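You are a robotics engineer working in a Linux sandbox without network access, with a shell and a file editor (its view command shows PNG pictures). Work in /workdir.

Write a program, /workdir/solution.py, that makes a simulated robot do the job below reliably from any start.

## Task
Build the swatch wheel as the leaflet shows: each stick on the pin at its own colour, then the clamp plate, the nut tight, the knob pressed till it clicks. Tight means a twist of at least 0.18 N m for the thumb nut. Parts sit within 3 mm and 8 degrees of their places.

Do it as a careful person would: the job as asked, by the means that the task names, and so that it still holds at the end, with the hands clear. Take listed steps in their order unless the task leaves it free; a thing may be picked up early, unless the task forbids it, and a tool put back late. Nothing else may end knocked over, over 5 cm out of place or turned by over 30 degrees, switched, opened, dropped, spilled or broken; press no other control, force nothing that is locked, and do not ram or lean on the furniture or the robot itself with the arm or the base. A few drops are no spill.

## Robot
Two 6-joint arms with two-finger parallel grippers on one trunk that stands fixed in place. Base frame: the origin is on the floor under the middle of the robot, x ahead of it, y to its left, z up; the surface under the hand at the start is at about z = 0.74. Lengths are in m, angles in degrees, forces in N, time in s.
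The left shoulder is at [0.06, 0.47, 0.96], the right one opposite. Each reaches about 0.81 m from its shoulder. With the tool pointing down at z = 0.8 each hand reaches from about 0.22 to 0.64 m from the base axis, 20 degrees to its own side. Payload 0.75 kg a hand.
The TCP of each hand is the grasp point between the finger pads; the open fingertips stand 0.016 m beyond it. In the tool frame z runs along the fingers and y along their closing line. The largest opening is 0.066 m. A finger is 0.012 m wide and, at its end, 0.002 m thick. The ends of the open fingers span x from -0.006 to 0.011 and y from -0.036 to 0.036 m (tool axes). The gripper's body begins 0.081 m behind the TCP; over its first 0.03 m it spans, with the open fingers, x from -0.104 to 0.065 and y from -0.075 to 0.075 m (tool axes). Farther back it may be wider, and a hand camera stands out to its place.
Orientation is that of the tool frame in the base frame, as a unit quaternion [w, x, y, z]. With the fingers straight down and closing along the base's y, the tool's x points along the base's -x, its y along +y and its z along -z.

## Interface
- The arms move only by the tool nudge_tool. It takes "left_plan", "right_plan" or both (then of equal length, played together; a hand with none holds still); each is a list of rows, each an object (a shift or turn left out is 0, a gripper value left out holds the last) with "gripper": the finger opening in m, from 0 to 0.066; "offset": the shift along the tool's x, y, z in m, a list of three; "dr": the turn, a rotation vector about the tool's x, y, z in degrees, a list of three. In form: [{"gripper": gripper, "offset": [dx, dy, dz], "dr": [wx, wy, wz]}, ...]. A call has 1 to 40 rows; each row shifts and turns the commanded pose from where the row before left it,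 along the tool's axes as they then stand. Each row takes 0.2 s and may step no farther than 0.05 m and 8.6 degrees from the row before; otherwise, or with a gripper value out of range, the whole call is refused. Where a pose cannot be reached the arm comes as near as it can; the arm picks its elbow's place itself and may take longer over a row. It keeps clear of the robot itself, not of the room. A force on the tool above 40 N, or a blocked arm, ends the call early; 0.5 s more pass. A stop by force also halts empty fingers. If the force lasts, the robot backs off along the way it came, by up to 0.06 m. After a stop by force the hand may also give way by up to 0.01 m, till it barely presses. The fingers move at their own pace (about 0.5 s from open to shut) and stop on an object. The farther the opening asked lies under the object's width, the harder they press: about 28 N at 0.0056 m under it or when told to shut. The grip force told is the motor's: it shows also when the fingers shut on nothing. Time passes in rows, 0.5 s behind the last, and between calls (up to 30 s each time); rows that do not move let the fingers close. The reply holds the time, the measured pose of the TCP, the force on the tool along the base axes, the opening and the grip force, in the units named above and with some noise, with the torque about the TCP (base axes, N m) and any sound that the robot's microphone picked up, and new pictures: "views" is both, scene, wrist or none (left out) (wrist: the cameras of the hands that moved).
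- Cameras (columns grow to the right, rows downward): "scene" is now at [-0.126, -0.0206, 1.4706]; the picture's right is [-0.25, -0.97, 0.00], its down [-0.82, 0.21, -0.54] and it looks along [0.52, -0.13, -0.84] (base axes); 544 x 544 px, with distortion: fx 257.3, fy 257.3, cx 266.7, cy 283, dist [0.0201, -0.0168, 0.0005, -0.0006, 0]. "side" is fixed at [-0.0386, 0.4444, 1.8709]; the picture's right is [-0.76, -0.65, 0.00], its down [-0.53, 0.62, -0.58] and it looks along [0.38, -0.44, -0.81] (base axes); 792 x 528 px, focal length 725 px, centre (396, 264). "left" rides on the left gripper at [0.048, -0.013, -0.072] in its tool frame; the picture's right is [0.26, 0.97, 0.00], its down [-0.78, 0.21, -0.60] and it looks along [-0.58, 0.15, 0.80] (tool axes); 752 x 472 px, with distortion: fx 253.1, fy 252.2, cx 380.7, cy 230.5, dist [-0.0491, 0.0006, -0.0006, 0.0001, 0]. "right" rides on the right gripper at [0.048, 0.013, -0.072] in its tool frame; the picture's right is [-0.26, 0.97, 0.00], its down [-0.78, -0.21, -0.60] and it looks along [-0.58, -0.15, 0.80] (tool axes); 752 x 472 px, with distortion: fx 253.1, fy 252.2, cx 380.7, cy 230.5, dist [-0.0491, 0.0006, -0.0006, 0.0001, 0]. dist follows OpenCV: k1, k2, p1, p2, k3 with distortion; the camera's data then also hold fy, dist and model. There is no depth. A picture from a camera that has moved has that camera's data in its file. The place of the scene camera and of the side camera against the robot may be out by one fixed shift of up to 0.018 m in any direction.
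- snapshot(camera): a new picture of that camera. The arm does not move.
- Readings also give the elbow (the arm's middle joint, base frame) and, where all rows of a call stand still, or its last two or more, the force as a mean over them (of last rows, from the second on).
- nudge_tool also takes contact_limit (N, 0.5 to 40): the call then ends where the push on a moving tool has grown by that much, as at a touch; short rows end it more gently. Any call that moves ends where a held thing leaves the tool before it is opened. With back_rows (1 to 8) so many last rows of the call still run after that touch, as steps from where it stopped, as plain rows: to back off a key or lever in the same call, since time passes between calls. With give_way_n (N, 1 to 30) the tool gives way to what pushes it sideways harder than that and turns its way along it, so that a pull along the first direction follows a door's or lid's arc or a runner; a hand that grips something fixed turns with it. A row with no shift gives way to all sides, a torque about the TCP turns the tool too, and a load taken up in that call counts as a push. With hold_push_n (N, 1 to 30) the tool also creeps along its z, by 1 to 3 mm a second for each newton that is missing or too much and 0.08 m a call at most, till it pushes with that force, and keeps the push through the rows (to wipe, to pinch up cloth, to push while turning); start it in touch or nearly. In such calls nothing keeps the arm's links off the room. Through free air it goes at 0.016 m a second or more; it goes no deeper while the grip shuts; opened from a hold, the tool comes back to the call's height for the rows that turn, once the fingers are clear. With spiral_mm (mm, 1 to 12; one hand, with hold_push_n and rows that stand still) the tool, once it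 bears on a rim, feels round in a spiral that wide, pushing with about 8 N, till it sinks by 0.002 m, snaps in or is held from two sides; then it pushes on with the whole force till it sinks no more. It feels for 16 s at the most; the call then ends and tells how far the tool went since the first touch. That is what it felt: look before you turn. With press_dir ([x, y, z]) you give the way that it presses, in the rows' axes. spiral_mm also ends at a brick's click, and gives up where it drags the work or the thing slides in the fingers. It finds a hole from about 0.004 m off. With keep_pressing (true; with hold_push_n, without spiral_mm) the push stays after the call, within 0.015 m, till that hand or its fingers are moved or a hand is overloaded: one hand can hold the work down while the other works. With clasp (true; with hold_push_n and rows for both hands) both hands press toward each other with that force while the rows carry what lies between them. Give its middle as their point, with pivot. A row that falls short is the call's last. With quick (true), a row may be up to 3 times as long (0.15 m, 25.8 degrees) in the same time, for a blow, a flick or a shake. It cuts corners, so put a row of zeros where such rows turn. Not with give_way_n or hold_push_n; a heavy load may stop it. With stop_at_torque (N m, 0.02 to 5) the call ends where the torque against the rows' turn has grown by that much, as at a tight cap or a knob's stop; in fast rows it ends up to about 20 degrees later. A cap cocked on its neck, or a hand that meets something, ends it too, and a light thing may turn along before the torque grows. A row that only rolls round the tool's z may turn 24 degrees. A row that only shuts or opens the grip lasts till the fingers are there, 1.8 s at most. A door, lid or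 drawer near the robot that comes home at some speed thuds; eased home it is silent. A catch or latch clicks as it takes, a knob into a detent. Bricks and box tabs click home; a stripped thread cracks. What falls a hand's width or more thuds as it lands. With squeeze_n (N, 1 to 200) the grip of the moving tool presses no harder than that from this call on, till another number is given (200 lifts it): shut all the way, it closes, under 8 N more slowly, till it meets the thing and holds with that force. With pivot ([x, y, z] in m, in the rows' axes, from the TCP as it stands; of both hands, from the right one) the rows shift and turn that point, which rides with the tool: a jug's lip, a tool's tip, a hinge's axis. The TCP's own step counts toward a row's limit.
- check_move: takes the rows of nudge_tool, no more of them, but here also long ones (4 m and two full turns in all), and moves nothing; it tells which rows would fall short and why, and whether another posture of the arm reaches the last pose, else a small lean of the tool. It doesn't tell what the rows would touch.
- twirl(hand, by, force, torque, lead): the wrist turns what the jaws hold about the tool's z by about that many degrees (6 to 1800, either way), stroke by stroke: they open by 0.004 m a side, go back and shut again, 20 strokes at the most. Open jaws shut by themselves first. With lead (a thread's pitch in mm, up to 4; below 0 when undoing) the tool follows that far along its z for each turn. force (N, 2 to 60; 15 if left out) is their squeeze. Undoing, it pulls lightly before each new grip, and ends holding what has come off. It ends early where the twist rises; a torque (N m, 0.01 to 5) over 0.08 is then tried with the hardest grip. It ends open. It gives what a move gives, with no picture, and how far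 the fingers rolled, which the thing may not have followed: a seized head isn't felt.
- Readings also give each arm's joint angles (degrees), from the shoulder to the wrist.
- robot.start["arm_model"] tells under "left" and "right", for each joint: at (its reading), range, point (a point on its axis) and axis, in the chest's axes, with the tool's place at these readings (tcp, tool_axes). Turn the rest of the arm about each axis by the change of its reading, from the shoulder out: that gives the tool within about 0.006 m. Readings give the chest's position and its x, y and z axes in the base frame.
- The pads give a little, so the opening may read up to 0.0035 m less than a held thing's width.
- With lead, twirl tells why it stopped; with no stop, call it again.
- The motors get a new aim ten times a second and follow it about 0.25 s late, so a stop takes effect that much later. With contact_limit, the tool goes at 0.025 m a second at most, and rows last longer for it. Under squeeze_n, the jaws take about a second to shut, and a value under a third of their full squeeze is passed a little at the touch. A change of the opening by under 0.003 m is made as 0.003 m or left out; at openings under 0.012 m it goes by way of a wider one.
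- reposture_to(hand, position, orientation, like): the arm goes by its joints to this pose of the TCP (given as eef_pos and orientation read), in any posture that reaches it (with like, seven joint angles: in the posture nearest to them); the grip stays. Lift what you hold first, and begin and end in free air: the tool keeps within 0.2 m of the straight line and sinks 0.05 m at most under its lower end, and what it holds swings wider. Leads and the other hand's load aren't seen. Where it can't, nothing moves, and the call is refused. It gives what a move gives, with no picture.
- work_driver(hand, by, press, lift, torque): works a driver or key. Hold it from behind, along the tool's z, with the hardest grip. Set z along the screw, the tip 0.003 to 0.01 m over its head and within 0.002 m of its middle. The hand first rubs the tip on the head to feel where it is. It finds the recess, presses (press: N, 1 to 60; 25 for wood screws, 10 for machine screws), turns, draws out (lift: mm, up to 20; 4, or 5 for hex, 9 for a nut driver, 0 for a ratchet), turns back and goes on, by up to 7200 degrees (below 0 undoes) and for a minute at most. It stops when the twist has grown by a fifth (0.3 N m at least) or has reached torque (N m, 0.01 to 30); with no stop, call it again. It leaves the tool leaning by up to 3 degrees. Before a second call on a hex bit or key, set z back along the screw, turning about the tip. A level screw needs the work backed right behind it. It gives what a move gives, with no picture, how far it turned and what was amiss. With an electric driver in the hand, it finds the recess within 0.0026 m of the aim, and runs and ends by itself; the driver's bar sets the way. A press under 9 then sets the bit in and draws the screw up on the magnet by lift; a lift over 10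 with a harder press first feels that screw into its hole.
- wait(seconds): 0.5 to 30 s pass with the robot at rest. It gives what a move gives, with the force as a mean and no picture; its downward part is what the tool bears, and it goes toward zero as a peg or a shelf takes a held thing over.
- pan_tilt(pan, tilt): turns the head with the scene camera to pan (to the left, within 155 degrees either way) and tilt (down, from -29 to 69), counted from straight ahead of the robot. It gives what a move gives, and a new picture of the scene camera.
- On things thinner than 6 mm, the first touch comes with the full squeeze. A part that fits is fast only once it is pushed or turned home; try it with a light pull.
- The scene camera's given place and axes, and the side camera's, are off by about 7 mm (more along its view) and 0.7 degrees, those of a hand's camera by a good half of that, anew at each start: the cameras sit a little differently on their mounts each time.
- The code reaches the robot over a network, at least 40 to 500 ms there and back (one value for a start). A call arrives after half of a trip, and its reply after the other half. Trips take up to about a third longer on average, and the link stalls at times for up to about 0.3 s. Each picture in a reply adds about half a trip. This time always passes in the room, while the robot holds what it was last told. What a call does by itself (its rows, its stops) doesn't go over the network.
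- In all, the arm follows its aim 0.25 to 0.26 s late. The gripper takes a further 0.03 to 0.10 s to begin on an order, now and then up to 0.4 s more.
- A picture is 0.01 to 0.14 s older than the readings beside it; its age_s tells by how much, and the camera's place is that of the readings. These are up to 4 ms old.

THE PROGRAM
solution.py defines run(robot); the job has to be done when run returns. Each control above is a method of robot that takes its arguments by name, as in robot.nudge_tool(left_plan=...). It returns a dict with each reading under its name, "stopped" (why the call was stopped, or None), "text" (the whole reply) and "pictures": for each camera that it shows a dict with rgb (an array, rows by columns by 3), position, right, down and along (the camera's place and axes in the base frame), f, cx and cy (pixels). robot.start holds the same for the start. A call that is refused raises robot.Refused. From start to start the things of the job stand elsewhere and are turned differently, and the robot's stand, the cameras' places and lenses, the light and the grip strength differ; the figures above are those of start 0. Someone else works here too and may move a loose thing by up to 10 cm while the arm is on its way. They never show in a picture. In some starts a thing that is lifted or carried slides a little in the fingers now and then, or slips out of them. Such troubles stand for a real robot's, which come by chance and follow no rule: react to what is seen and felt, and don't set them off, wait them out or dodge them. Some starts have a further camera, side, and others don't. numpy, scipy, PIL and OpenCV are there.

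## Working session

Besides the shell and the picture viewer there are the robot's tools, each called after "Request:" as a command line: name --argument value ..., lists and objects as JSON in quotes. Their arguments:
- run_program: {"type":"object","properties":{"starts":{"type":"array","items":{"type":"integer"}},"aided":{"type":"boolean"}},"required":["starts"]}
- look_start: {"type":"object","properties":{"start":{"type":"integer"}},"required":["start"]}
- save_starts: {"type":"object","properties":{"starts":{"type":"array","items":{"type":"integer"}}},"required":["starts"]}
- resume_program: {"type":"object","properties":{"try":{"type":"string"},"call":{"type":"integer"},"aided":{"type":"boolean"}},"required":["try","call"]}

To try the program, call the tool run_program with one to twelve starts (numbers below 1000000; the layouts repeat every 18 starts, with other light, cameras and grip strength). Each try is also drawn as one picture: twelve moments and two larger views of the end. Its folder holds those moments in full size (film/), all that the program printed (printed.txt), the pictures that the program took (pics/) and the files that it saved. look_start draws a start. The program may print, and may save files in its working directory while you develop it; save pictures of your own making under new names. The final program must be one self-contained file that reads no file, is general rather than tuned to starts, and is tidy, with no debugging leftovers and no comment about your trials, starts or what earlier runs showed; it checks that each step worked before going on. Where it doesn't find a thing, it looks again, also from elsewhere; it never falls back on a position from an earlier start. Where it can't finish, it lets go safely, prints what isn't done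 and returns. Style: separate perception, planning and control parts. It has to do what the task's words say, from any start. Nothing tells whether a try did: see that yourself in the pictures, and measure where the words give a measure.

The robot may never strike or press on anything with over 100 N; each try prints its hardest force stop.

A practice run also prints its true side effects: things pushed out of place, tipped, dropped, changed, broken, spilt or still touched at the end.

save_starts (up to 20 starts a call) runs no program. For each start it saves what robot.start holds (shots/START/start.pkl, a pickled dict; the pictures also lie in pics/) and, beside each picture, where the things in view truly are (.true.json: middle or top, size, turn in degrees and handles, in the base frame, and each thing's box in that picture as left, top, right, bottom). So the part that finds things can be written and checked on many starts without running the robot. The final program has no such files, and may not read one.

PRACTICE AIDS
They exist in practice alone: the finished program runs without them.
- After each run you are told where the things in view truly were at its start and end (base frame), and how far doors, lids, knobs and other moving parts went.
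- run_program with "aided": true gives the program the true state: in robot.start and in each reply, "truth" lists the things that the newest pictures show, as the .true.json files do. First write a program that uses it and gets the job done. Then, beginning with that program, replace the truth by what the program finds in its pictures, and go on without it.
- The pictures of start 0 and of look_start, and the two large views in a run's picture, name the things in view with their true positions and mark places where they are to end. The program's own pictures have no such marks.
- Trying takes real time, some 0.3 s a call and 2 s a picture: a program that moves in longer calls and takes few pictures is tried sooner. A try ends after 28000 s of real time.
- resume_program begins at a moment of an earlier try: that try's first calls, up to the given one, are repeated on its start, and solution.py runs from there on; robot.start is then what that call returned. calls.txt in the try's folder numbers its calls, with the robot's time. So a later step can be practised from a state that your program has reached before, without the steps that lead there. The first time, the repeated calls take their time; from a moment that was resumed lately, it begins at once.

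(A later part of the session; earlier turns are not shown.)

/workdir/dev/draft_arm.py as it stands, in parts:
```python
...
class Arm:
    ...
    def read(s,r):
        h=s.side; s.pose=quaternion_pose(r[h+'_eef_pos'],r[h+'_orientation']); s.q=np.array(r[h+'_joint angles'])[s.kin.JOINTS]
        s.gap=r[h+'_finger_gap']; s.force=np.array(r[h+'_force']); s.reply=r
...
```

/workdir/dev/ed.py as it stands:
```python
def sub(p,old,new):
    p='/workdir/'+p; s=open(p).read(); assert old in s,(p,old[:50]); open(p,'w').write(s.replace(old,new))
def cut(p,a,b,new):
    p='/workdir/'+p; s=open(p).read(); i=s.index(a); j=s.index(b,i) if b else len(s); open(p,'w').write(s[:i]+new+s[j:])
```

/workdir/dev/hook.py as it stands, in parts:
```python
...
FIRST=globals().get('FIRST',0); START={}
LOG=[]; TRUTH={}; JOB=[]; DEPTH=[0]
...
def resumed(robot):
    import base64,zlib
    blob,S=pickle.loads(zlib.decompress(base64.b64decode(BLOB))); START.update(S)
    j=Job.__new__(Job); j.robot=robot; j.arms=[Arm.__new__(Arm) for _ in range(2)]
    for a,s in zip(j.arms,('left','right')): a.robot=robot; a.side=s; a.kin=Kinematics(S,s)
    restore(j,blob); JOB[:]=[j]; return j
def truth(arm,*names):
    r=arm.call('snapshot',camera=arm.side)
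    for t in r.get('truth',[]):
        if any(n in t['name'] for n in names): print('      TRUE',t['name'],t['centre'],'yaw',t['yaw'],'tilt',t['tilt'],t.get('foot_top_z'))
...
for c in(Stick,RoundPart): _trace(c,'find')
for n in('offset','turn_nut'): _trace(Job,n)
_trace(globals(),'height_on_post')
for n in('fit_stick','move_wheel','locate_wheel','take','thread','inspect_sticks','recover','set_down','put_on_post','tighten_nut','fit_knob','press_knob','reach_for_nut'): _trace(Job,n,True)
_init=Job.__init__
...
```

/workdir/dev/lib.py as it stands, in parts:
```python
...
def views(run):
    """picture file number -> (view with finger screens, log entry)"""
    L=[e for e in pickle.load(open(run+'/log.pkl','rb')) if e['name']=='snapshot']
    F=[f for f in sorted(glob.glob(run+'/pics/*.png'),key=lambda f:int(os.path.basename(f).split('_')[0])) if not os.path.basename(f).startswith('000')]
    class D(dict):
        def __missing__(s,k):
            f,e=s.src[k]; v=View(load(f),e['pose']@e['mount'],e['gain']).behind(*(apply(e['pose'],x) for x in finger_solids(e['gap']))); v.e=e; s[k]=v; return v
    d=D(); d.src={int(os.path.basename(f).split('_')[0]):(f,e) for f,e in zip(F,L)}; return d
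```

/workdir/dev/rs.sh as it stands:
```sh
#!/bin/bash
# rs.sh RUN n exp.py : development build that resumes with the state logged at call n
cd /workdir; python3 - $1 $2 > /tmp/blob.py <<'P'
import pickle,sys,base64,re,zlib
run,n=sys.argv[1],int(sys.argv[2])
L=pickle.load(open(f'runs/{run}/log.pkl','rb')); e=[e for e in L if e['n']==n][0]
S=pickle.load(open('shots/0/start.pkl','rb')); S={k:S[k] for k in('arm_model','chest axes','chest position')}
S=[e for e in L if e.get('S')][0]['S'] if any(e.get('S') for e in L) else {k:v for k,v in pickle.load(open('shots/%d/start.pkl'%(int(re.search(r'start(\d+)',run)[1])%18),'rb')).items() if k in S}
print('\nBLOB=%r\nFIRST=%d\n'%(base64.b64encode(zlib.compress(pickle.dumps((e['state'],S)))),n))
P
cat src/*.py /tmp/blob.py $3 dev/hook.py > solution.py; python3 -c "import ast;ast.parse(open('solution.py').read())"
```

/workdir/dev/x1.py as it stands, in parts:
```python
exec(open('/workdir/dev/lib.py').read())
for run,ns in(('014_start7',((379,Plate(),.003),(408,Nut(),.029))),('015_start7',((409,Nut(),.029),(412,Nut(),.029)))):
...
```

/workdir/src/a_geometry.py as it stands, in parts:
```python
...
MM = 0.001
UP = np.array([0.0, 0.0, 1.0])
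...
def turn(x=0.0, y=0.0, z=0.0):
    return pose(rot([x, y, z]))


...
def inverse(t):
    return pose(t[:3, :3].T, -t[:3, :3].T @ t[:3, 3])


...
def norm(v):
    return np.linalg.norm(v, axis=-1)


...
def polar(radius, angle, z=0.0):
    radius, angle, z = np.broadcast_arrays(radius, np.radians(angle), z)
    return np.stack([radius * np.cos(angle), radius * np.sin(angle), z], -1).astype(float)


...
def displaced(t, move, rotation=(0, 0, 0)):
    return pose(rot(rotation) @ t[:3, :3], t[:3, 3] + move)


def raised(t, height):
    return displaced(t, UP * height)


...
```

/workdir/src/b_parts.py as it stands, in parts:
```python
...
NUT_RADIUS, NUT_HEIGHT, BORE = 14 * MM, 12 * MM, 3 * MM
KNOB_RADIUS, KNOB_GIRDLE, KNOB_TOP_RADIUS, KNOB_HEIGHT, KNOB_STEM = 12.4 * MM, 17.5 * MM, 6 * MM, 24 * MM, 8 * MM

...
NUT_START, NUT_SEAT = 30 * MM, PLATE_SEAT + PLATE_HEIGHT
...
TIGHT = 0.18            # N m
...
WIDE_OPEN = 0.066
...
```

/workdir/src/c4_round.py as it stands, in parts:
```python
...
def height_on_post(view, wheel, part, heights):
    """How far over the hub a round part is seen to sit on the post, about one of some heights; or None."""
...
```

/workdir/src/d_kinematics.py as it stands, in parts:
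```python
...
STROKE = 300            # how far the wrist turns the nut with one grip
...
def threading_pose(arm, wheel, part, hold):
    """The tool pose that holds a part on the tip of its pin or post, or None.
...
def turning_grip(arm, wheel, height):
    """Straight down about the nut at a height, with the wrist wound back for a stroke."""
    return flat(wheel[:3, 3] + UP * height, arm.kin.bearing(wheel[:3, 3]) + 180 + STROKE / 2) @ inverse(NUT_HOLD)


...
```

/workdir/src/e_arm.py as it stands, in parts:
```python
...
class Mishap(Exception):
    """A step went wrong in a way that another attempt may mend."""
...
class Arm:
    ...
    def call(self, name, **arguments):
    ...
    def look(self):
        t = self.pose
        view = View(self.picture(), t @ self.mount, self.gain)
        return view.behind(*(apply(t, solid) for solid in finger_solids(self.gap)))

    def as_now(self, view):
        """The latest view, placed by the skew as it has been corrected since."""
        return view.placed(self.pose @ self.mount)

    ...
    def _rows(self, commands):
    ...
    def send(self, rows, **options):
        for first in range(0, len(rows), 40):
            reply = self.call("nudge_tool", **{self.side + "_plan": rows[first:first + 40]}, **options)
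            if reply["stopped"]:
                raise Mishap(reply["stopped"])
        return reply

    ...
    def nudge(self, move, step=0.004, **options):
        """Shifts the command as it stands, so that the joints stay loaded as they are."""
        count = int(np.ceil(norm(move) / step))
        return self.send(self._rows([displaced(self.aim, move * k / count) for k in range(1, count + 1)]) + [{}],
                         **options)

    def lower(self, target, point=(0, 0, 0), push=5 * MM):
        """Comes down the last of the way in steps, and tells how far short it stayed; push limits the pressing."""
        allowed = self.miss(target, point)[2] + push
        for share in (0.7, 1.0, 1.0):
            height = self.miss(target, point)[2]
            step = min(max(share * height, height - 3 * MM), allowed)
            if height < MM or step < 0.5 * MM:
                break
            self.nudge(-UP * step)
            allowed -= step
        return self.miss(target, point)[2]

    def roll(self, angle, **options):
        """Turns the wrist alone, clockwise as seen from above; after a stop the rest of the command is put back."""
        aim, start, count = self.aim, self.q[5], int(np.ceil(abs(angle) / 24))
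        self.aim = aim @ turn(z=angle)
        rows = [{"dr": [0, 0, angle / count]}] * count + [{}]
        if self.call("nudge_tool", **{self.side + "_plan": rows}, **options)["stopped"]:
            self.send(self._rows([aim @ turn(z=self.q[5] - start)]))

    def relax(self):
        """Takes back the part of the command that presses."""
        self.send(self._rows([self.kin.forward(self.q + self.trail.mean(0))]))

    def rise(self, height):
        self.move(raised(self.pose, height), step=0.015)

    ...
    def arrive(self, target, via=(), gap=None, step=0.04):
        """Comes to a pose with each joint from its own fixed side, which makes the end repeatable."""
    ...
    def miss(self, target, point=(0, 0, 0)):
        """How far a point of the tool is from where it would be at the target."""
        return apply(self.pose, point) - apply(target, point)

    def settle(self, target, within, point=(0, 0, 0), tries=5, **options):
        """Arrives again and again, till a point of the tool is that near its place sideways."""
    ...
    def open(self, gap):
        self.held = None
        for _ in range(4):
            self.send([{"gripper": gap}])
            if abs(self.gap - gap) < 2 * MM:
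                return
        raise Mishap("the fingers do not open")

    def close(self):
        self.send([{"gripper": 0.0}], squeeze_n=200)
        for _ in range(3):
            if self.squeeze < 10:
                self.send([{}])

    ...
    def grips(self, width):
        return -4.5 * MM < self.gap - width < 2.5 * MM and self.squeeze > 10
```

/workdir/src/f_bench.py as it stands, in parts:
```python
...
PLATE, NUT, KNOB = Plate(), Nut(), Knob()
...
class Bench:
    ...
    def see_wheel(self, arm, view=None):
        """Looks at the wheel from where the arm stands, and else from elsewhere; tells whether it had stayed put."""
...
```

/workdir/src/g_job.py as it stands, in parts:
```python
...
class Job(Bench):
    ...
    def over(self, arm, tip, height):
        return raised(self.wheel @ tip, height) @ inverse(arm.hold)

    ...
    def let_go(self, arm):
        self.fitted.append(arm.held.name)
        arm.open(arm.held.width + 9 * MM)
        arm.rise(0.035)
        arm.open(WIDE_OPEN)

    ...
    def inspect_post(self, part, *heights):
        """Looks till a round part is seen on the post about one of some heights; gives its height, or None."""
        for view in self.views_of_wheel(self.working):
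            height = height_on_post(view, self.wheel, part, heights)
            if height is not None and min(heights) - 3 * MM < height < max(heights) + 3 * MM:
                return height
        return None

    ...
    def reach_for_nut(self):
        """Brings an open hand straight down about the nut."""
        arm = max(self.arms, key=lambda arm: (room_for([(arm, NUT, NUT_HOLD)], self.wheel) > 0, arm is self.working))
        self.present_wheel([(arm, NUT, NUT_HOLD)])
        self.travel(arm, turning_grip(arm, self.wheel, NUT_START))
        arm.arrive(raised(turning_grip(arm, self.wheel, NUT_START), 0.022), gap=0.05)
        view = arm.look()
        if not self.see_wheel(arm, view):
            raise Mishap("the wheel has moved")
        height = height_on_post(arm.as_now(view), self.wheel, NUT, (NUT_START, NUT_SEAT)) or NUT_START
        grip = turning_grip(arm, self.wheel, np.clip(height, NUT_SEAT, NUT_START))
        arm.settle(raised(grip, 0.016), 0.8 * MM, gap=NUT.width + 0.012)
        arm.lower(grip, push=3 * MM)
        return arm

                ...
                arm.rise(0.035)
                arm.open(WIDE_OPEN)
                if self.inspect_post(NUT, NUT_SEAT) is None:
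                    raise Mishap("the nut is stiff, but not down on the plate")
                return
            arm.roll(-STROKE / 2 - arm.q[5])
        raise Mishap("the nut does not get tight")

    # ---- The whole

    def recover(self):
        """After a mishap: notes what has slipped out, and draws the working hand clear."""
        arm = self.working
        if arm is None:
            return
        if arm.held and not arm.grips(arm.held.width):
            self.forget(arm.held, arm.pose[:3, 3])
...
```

View /workdir/v/a.png

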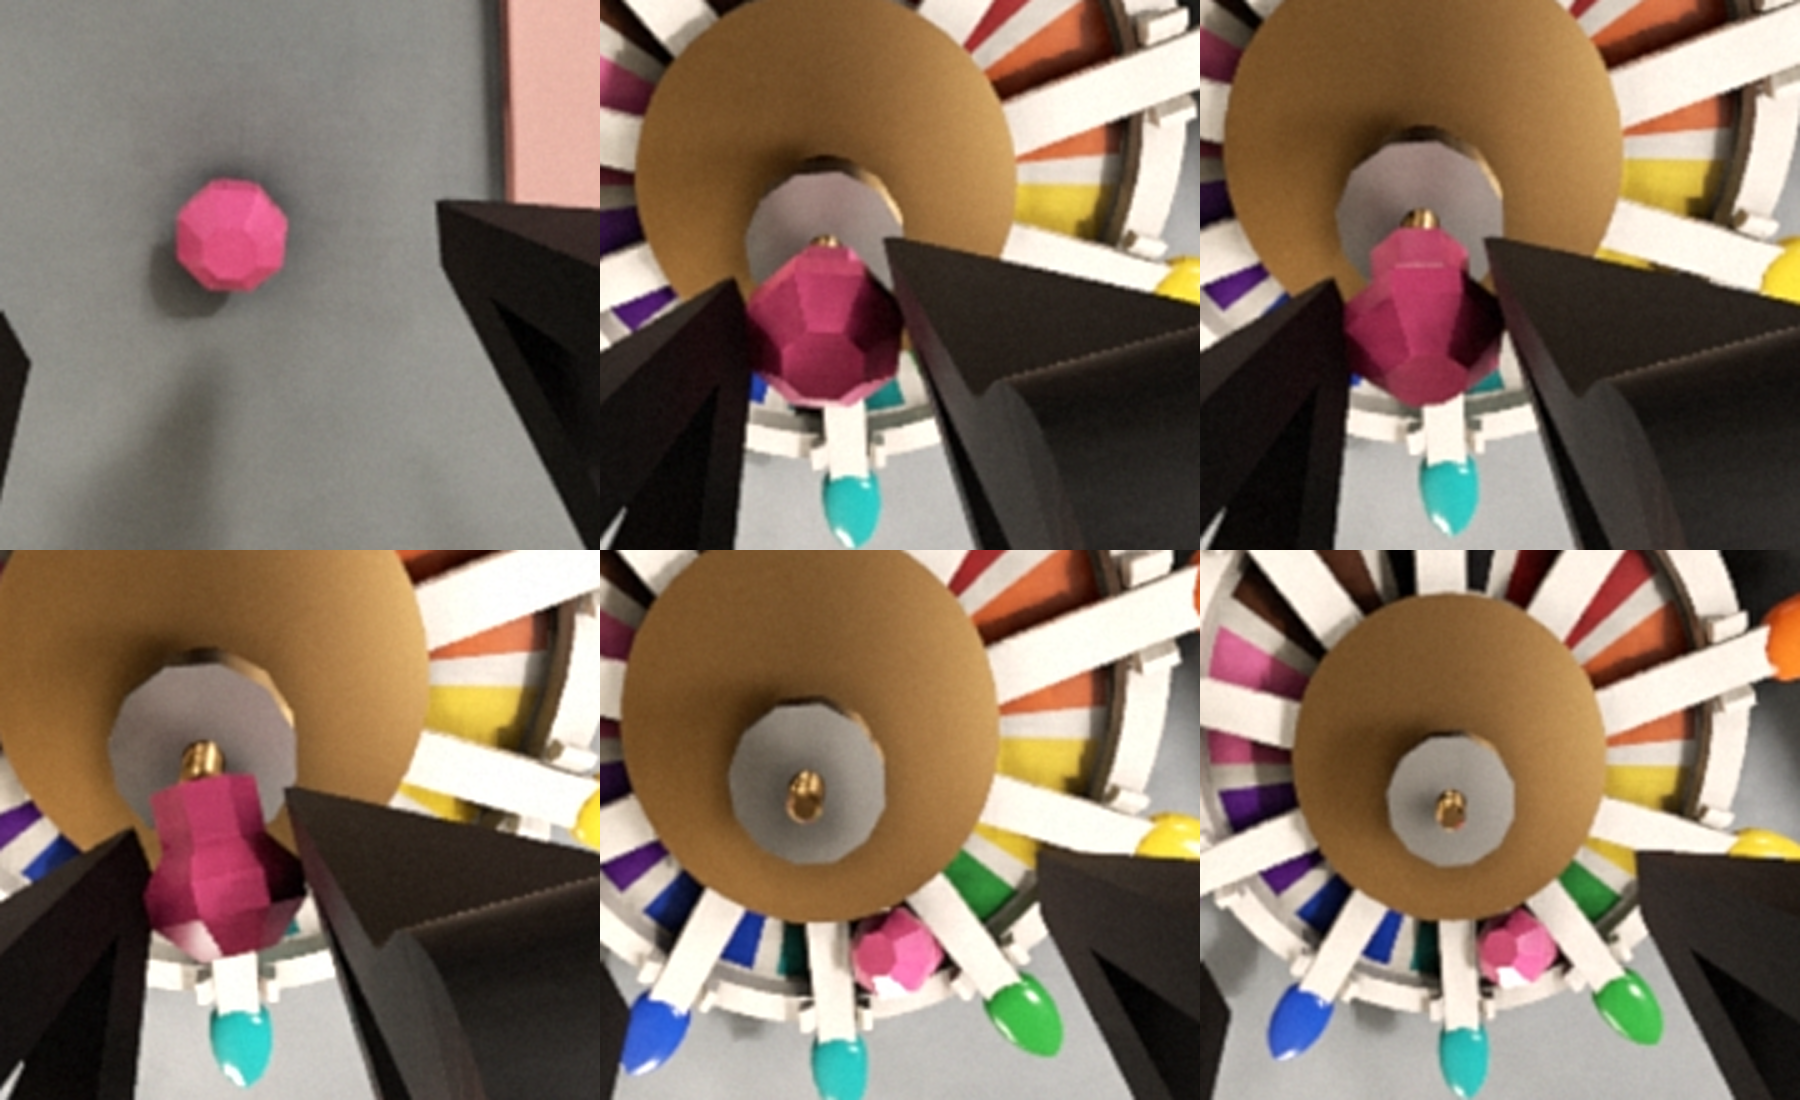

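```bash
cd /workdir && python3 - <<'E'
exec(open('dev/ed.py').read())
sub('src/b_parts.py','KNOB_HEIGHT, KNOB_STEM = 12.4 * MM','KNOB_HEIGHT, KNOB_STEM = 12.6 * MM')
sub('src/e_arm.py','''        return self.miss(target, point)[2]

    def roll''','''        return self.miss(target, point)[2]

    def feel_down(self, target, point, force):
        """Comes down in short steps to a height, or till the push has grown by a force."""
        free = min(self.push, 6.0)
        for _ in range(12):
            if self.miss(target, point)[2] < 0.5 * MM or self.push > free + force:
                break
            self.nudge(-UP * 1.8 * MM)

    def roll''')
cut('src/e_arm.py','    def roll(self','    def relax','''    def roll(self, angle, **options):
        """Turns the wrist alone, clockwise as seen from above; tells whether it went all the way."""
        aim, start, count = self.aim, self.q[5], int(np.ceil(max(abs(angle), 1) / 24))
        self.aim = aim @ turn(z=angle)
        rows = [{"dr": [0, 0, angle / count]}] * count + [{}]
        stopped = self.call("nudge_tool", **{self.side + "_plan": rows}, **options)["stopped"]
        if stopped:
            self.send(self._rows([aim @ turn(z=self.q[5] - start)]))
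        return not stopped

''')
cut('src/g_job.py','        arm.arrive(raised(turning_grip','    # ---- The whole','''        arm.arrive(raised(turning_grip(arm, self.wheel, NUT_START), 0.035), gap=WIDE_OPEN)
        view = arm.look()
        if not self.see_wheel(arm, view):
            raise Mishap("the wheel has moved")
        height = height_on_post(arm.as_now(view), self.wheel, NUT, (NUT_START, NUT_SEAT)) or NUT_START
        grip = turning_grip(arm, self.wheel, np.clip(height, NUT_SEAT, NUT_START))
        arm.settle(raised(grip, 0.016), 1.1 * MM, tries=4, gap=NUT.width + 0.012)
        arm.lower(grip, push=3 * MM)
        return arm

    @staticmethod
    def grip_nut(arm):
        """Winds the open hand back and takes a fresh grip; gives the twist that the wrist's own friction shows."""
        if arm.squeeze > 5:
            arm.open(NUT.width + 0.01)
        if arm.q[5] > 10 - STROKE / 2:
            arm.roll(-STROKE / 2 - arm.q[5])
        friction = np.clip(abs(arm.twist), 0.04, 0.1)
        arm.close()
        if not arm.grips(NUT.width):
            raise Mishap("the fingers have lost the nut")
        return friction

    def run_nut_down(self, arm):
        """Turns the nut briskly, stroke by stroke, till it meets the plate."""
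        friction = self.grip_nut(arm)
        for _ in range(20):
            if arm.roll(STROKE / 2 - arm.q[5], stop_at_torque=0.1):
                friction = self.grip_nut(arm)
                continue
            for _ in range(2):
                arm.roll(4)
                if arm.twist > friction + TIGHT / 2:
                    return friction
        raise Mishap("the nut does not come down")

    def draw_nut_tight(self, arm, friction):
        """Turns on by small steps till the twist is well over the one asked for; bears down to keep the wheel still."""
        for bearing, margin in ((5 * MM, 1.4), (7 * MM, 1.35), (9 * MM, 1.3), (11 * MM, 1.2)):
            arm.nudge(-UP * bearing)
            twists, tight = [], False
            while not tight and len(twists) < 16 and arm.q[5] < STROKE / 2 + 15:
                arm.roll(5)
                twists.append(arm.twist - friction)
                tight = sum(twists[-3:]) / 3 > margin * TIGHT or min(([0] + twists)[-2:]) > 1.7 * TIGHT
                if twists[-1] < max(twists) - 0.17:
                    break
            arm.nudge(UP * bearing)
            if tight:
                return
            friction = self.grip_nut(arm)
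        raise Mishap("the nut does not get tight")

    def tighten_nut(self):
        arm = self.reach_for_nut()
        self.draw_nut_tight(arm, self.run_nut_down(arm))
        arm.open(NUT.width + 0.01)
        arm.rise(0.04)
        arm.open(WIDE_OPEN)
        if self.inspect_post(NUT, NUT_SEAT) is None:
            raise Mishap("the nut is stiff, but not down on the plate")

    def start_knob(self, arm, tip):
        """Tries the knob on the post with a light touch, since it tips easily, till it slips on.

        The height at which it touches shows how far the camera misjudges its distance.
        """
        error = np.zeros(3)
        arm.arrive(self.over(arm, tip, 6 * MM), via=[self.over(arm, tip, 0.03)])
        self.offset(arm, tip)
        for aside in polar(np.r_[0, 0, 0, [0.9] * 6, 0, [1.6] * 6] * MM, 120.0 * np.arange(16) + 60 * (np.arange(16) // 3)):
            goal, hole = displaced(self.over(arm, tip, 0), error + aside), arm.hold[:3, 3]
            arm.settle(raised(goal, 3.5 * MM), 0.6 * MM, hole)
            arm.feel_down(raised(goal, -6 * MM), hole, 2.5)
            offset = self.offset(arm, tip)
            if offset[2] < error[2] - 3 * MM and norm(offset[:2]) < 2.5 * MM:
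                return
            ray = (arm.pose @ arm.hold - arm.pose @ arm.mount)[:3, 3]
            error = ray * np.clip(offset[2], -1.5 * MM, 3 * MM) / ray[2]
            arm.rise(6 * MM)
        raise Mishap("the knob does not go onto the post")

''')
sub('src/g_job.py','min(heights) - 3 * MM < height < max(heights) + 3 * MM','min(heights) - 4 * MM < height < max(heights) + 4 * MM')
sub('dev/hook.py',"for n in('offset','turn_nut')","for n in('offset',)")
sub('dev/hook.py',"'reach_for_nut'","'reach_for_nut','run_nut_down','draw_nut_tight','start_knob'")
sub('dev/lib.py',"d=D(); d.src","F=F[-len(L):]\n    d=D(); d.src")
E
cat > dev/e9.py <<'E'


def run(robot):
    job = resumed(robot)
    arm = job.arms[1]
    tip = inverse(job.wheel) @ threading_pose(arm, job.wheel, KNOB, arm.hold) @ arm.hold
    offset, count = job.offset, [0]
    def counted(*a):
        r = offset(*a)
        for t in LOG[-1]['r']['truth']:
            if 'knob' in t['name']: print("      TRUE", t['centre'], t['tilt'])
        count[0] += 1
        if count[0] > 7: raise Mishap("enough")
        return r
    job.offset = counted
    try:
        job.start_knob(arm, tip)
    except Mishap as m:
        print("FAILED", m)
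        return
    job.offset = offset
    print("STARTED", FIRST + len(LOG))
    hole = arm.hold[:3, 3]
    for k in range(9):
        r = arm.nudge(-UP * 3 * MM)
        print("   push %.1f" % arm.push, arm.miss(job.over(arm, tip, 0), hole) * 1e3, [k for k in r if not k.startswith(("left", "right", "chest"))])
        if "click" in r["text"] or arm.push > 33: break
    job.offset(arm, tip)
    arm.relax()
    job.let_go(arm)
    print(job.inspect_post(KNOB, 0.035, 0.04))
    truth(arm, "knob", "nut", "wheel")
E
dev/rs.sh 018_start7 507 dev/e9.py
```

```text
(no output)
```

Request:
resume_program --try "018_start7" --call 507 --aided true

```text
start 7: the program ran to its end; ended at 881 s after 34 calls; force stops 0; side effects: none; picture: runs/019_start7/film.png
truly, at the start (base frame, m): swatch wheel base middle [0.57, -0.005, 0.784], turned 98.0 degrees; swatch stick middle [0.492, -0.319, 0.759], turned 179.0 degrees; swatch stick middle [0.508, 0.241, 0.759], turned -176.0 degrees; swatch stick middle [0.493, -0.249, 0.759], turned 179.0 degrees; swatch stick middle [0.513, 0.171, 0.759], turned -176.0 degrees; swatch stick middle [0.491, -0.389, 0.759], turned 179.0 degrees; swatch stick middle [0.505, 0.276, 0.759], turned -176.0 degrees; swatch stick middle [0.493, -0.284, 0.759], turned 179.0 degrees; swatch stick middle [0.516, 0.137, 0.759], turned -176.0 degrees; swatch stick middle [0.492, -0.354, 0.759], turned 179.0 degrees; swatch stick middle [0.51, 0.206, 0.759], turned -176.0 degrees; clamp plate middle [0.615, 0.214, 0.756], turned -86.0 degrees; thumb nut middle [0.621, -0.269, 0.752], turned 138.0 degrees; gem knob middle [0.587, -0.477, 0.752], turned 93.0 degrees; left swatch board middle [0.56, 0.21, 0.748], turned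 -86.0 degrees; right swatch board middle [0.542, -0.32, 0.748], turned -91.0 degrees
truly, at the end (base frame, m): swatch wheel base middle [0.304, 0.003, 0.784], turned 105.0 degrees; swatch stick middle [0.238, -0.014, 0.786], turned -165.0 degrees; swatch stick middle [0.24, 0.028, 0.786], turned 159.0 degrees; swatch stick middle [0.267, 0.061, 0.786], turned 123.0 degrees; swatch stick middle [0.308, 0.072, 0.786], turned 87.0 degrees; swatch stick middle [0.348, 0.057, 0.786], turned 51.0 degrees; swatch stick middle [0.371, 0.021, 0.786], turned 16.0 degrees; swatch stick middle [0.37, -0.022, 0.786], turned -21.0 degrees; swatch stick middle [0.342, -0.055, 0.786], turned -57.0 degrees; swatch stick middle [0.3, -0.066, 0.786], turned -94.0 degrees; swatch stick middle [0.261, -0.05, 0.786], turned -130.0 degrees; clamp plate middle [0.305, 0.003, 0.797], turned -157.0 degrees; thumb nut middle [0.304, 0.003, 0.812], turned 127.0 degrees; gem knob middle [0.304, 0.003, 0.833], turned 158.0 degrees; left swatch board middle [0.56, 0.21, 0.748], turned -86.0 degrees; right swatch board middle [0.542, -0.32, 0.748], turned -91.0 degrees
2 74  1] F [2.1, 2.2, 20.5] g 22.6 33 tw 0.01 heard: snap
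   push 20.5 [-0.1263  0.154  -6.7216] ['stopped', 'text', 'clock', 'head pan, tilt', 'heard', 'truth', 'pictures']
  [530 868] r 2 [307.   -0.4 846.3] e [ 0.1  0.9  0.7  0.1 -1.8  0.3] q [63 44 64 -2 74  1] F [-1.4, -3.5, 21.5] g 22.6 33 tw 0.00
   push 21.4 [-0.1264  0.254  -6.7216] ['stopped', 'text', 'clock', 'head pan, tilt', 'truth', 'pictures']
  [531 869] r 2 [307.1  -0.3 846.2] e [ 0.1  1.   1.   0.1 -2.2  0.1] q [63 44 64 -2 74  1] F [-1.4, -4.9, 24.9] g 22.6 33 tw 0.02
   push 24.7 [-0.028   0.3551 -6.8216] ['stopped', 'text', 'clock', 'head pan, tilt', 'truth', 'pictures']
  [532 870] r 2 [307.2   0.  845.4] e [ 0.1  1.5  0.6  0.1 -1.9  0. ] q [63 44 64 -2 74  1] F [-2.8, -5.5, 28.6] g 22.6 33 tw -0.07
   push 28.4 [ 0.1486  0.8186 -7.6229] ['stopped', 'text', 'clock', 'head pan, tilt', 'truth', 'pictures']
  [533 871] r 2 [307.2   0.3 844.7] e [ 0.1  1.7  0.6  0.  -1.9 -0. ] q [63 44 64 -2 73  1] F [-1.5, -5.4, 29.6] g 22.4 33 tw -0.09
   push 29.4 [ 0.1648  1.1883 -8.323 ] ['stopped', 'text', 'clock', 'head pan, tilt', 'truth', 'pictures']
  [534 872] r 2 [307.3   0.5 844.6] e [ 0.1  2.   0.7  0.1 -2.2 -0.1] q [63 44 64 -2 73  1] F [-4.7, -9.3, 30.8] g 22.4 33 tw -0.01
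   push 30.6 [ 0.3078  1.4141 -8.4232] ['stopped', 'text', 'clock', 'head pan, tilt', 'truth', 'pictures']
  [535] picture
    held_pose gem knob -> [ 1.   0.1 24.2] tilt(-0.3 0.3) yaw 179.0
    find_wheel True -> [307.2  -0.2 781.7] tilt(-0.0 0.0) yaw -165.7 s0.81 n113
    offset right -> [-0.2  0.1 -7.4]
  [536 874] r 1 [307.    0.3 844.5] e [-0.1 -1.5 -0.2  0.2 -0.3 -0.2] q [63 44 64 -2 74  2] F [-1.8, -5.3, 1.7] g 22.4 33 tw 0.05
  [537 876] r 1 [306.9   0.3 844.5] e [-0.  -1.5 -0.2  0.  -0.3 -0.1] q [63 44 64 -2 74  1] F [0.1, -0.8, 0.2] g 34.5 0 tw -0.03
  [538 877] r 5 [306.2  -1.2 876.2] e [-0.1 -2.7 -1.3  0.1  0.4 -0.1] q [63 42 62 -2 78  1] F [-0.9, -2.1, -5.3] g 34.5 0 tw -0.04
  [539 879] r 1 [306.1  -1.2 876.3] e [-0.1 -2.6 -1.3  0.1  0.4 -0.2] q [63 42 62 -2 78  1] F [2.4, 4.4, 0.9] g 65.5 0 tw 0.00
  [540] picture
    find_wheel True -> [307.   -0.3 781.5] tilt(0.0 0.0) yaw -165.6 s0.88 n181
    height_on_post gem knob -> 0.038580214525442136
0.038580214525442136
  [541] picture
      TRUE swatch wheel base [0.304, 0.003, 0.784] yaw 105.0 tilt 0 [0.74, 0.829]
      TRUE thumb nut [0.304, 0.003, 0.812] yaw 127.0 tilt 0 [0.806, 0.818]
      TRUE gem knob [0.304, 0.003, 0.833] yaw 158.0 tilt 0 [0.821, 0.845]
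```

```bash
cd /workdir; sed "s/ e \[[^]]*\]//; s/ e None//; s/  */ /g; s/ q \[[^]]*\]//" runs/019_start7/printed.txt | grep -v "picture$" | cut -c1-170 | head -110
```

```text
# start_knob right
 [508 838] r 8 [307.9 1. 857.6] F [2.7, 2.2, 4.5] g 22.4 33 tw 0.04
 held_pose gem knob -> [ 0.2 0.5 24.6] tilt(0.5 0.2) yaw 179.0
 find_wheel True -> [307.6 -1. 782.1] tilt(-0.0 0.0) yaw -165.5 s0.81 n121
 offset right -> [-0.5 1.9 4.9]
 TRUE [0.305, 0.006, 0.844] 1
 [510 841] r 7 [307.7 -0.6 855.8] F [2.8, 5.0, 3.4] g 22.4 33 tw 0.07
 [511 843] r 7 [307.9 -0.7 855.9] F [1.5, 2.3, 4.2] g 22.4 33 tw 0.02
 [512 844] r 2 [308.3 -0.3 854.7] F [2.6, 4.2, 4.2] g 22.4 33 tw 0.06
 [513 846] r 2 [308.3 -0.2 854.2] F [2.6, 3.6, 6.8] g 22.4 32 tw -0.02
 held_pose gem knob -> [ 0.1 0.5 24.7] tilt(0.4 -0.5) yaw 179.0
 find_wheel True -> [307. -0.8 782. ] tilt(-0.0 0.0) yaw -165.6 s0.80 n114
 offset right -> [0.5 0.6 1.5]
 TRUE [0.306, 0.005, 0.841] 1
 [515 848] r 3 [307.7 -0.5 856.6] F [1.4, 1.0, -5.7] g 22.4 33 tw 0.03
 [516 850] r 6 [306.1 -1. 857.4] F [0.8, 0.5, 3.1] g 22.4 33 tw 0.02
 [517 852] r 7 [306.2 -1.5 857.1] F [0.6, -0.3, 3.3] g 22.4 33 tw 0.02
 [518 854] r 7 [306.8 -0.8 858.3] F [2.1, 4.7, 4.5] g 22.4 33 tw 0.05
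 [519 855] r 2 [306.9 -0.2 856. ] F [1.6, 4.0, 4.0] g 22.4 33 tw 0.02
 [520 856] r 2 [306.7 -0.4 854.8] F [2.0, 3.4, 3.8] g 22.4 33 tw 0.06
 [521 858] r 2 [306.8 -0.7 853.7] F [1.4, 0.2, 4.9] g 22.4 33 tw 0.06
 [522 859] r 2 [306.9 0.1 853.7] F [-0.5, -1.1, 4.2] g 22.4 33 tw 0.06
 [523 860] r 2 [305.8 -1.1 848.8] F [-1.4, -3.8, 2.6] g 22.6 33 tw -0.01
 [524 861] r 2 [306. -1.1 847.9] F [0.1, -1.1, 5.1] g 22.6 33 tw -0.01
 held_pose gem knob -> [ 0.2 0.3 25.1] tilt(-0.4 -0.1) yaw 179.0
 find_wheel True -> [306.9 -0.8 781.9] tilt(-0.0 0.0) yaw -165.6 s0.81 n118
 offset right -> [-1.2 -0.6 -5.1]
 TRUE [0.304, 0.003, 0.835] 4
STARTED 525
 [526 863] r 2 [306.2 -0.7 847.8] F [0.3, -2.1, 7.8] g 22.6 33 tw -0.01
 push 7.7 [-0.9874 -0.141 -5.22 ] ['stopped', 'text', 'clock', 'head pan, tilt', 'truth', 'pictures']
 [527 864] r 2 [306.4 -0.6 847.4] F [-1.5, -4.4, 9.9] g 22.6 34 tw -0.04
 push 9.7 [-0.7872 -0.0409 -5.62 ] ['stopped', 'text', 'clock', 'head pan, tilt', 'truth', 'pictures']
 [528 865] r 2 [306.9 -0.3 846.8] F [3.3, 3.6, 18.3] g 22.6 33 tw -0.05
 push 18.4 [-0.2696 0.328 -6.2209] ['stopped', 'text', 'clock', 'head pan, tilt', 'truth', 'pictures']
 [529 867] r 2 [307. -0.5 846.3] F [2.1, 2.2, 20.5] g 22.6 33 tw 0.01 heard: snap
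 push 20.5 [-0.1263 0.154 -6.7216] ['stopped', 'text', 'clock', 'head pan, tilt', 'heard', 'truth', 'pictures']
 [530 868] r 2 [307. -0.4 846.3] F [-1.4, -3.5, 21.5] g 22.6 33 tw 0.00
 push 21.4 [-0.1264 0.254 -6.7216] ['stopped', 'text', 'clock', 'head pan, tilt', 'truth', 'pictures']
 [531 869] r 2 [307.1 -0.3 846.2] F [-1.4, -4.9, 24.9] g 22.6 33 tw 0.02
 push 24.7 [-0.028 0.3551 -6.8216] ['stopped', 'text', 'clock', 'head pan, tilt', 'truth', 'pictures']
 [532 870] r 2 [307.2 0. 845.4] F [-2.8, -5.5, 28.6] g 22.6 33 tw -0.07
 push 28.4 [ 0.1486 0.8186 -7.6229] ['stopped', 'text', 'clock', 'head pan, tilt', 'truth', 'pictures']
 [533 871] r 2 [307.2 0.3 844.7] F [-1.5, -5.4, 29.6] g 22.4 33 tw -0.09
 push 29.4 [ 0.1648 1.1883 -8.323 ] ['stopped', 'text', 'clock', 'head pan, tilt', 'truth', 'pictures']
 [534 872] r 2 [307.3 0.5 844.6] F [-4.7, -9.3, 30.8] g 22.4 33 tw -0.01
 push 30.6 [ 0.3078 1.4141 -8.4232] ['stopped', 'text', 'clock', 'head pan, tilt', 'truth', 'pictures']
 held_pose gem knob -> [ 1. 0.1 24.2] tilt(-0.3 0.3) yaw 179.0
 find_wheel True -> [307.2 -0.2 781.7] tilt(-0.0 0.0) yaw -165.7 s0.81 n113
 offset right -> [-0.2 0.1 -7.4]
 [536 874] r 1 [307. 0.3 844.5] F [-1.8, -5.3, 1.7] g 22.4 33 tw 0.05
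 [537 876] r 1 [306.9 0.3 844.5] F [0.1, -0.8, 0.2] g 34.5 0 tw -0.03
 [538 877] r 5 [306.2 -1.2 876.2] F [-0.9, -2.1, -5.3] g 34.5 0 tw -0.04
 [539 879] r 1 [306.1 -1.2 876.3] F [2.4, 4.4, 0.9] g 65.5 0 tw 0.00
 find_wheel True -> [307. -0.3 781.5] tilt(0.0 0.0) yaw -165.6 s0.88 n181
 height_on_post gem knob -> 0.038580214525442136
0.038580214525442136
 TRUE swatch wheel base [0.304, 0.003, 0.784] yaw 105.0 tilt 0 [0.74, 0.829]
 TRUE thumb nut [0.304, 0.003, 0.812] yaw 127.0 tilt 0 [0.806, 0.818]
 TRUE gem knob [0.304, 0.003, 0.833] yaw 158.0 tilt 0 [0.821, 0.845]
```

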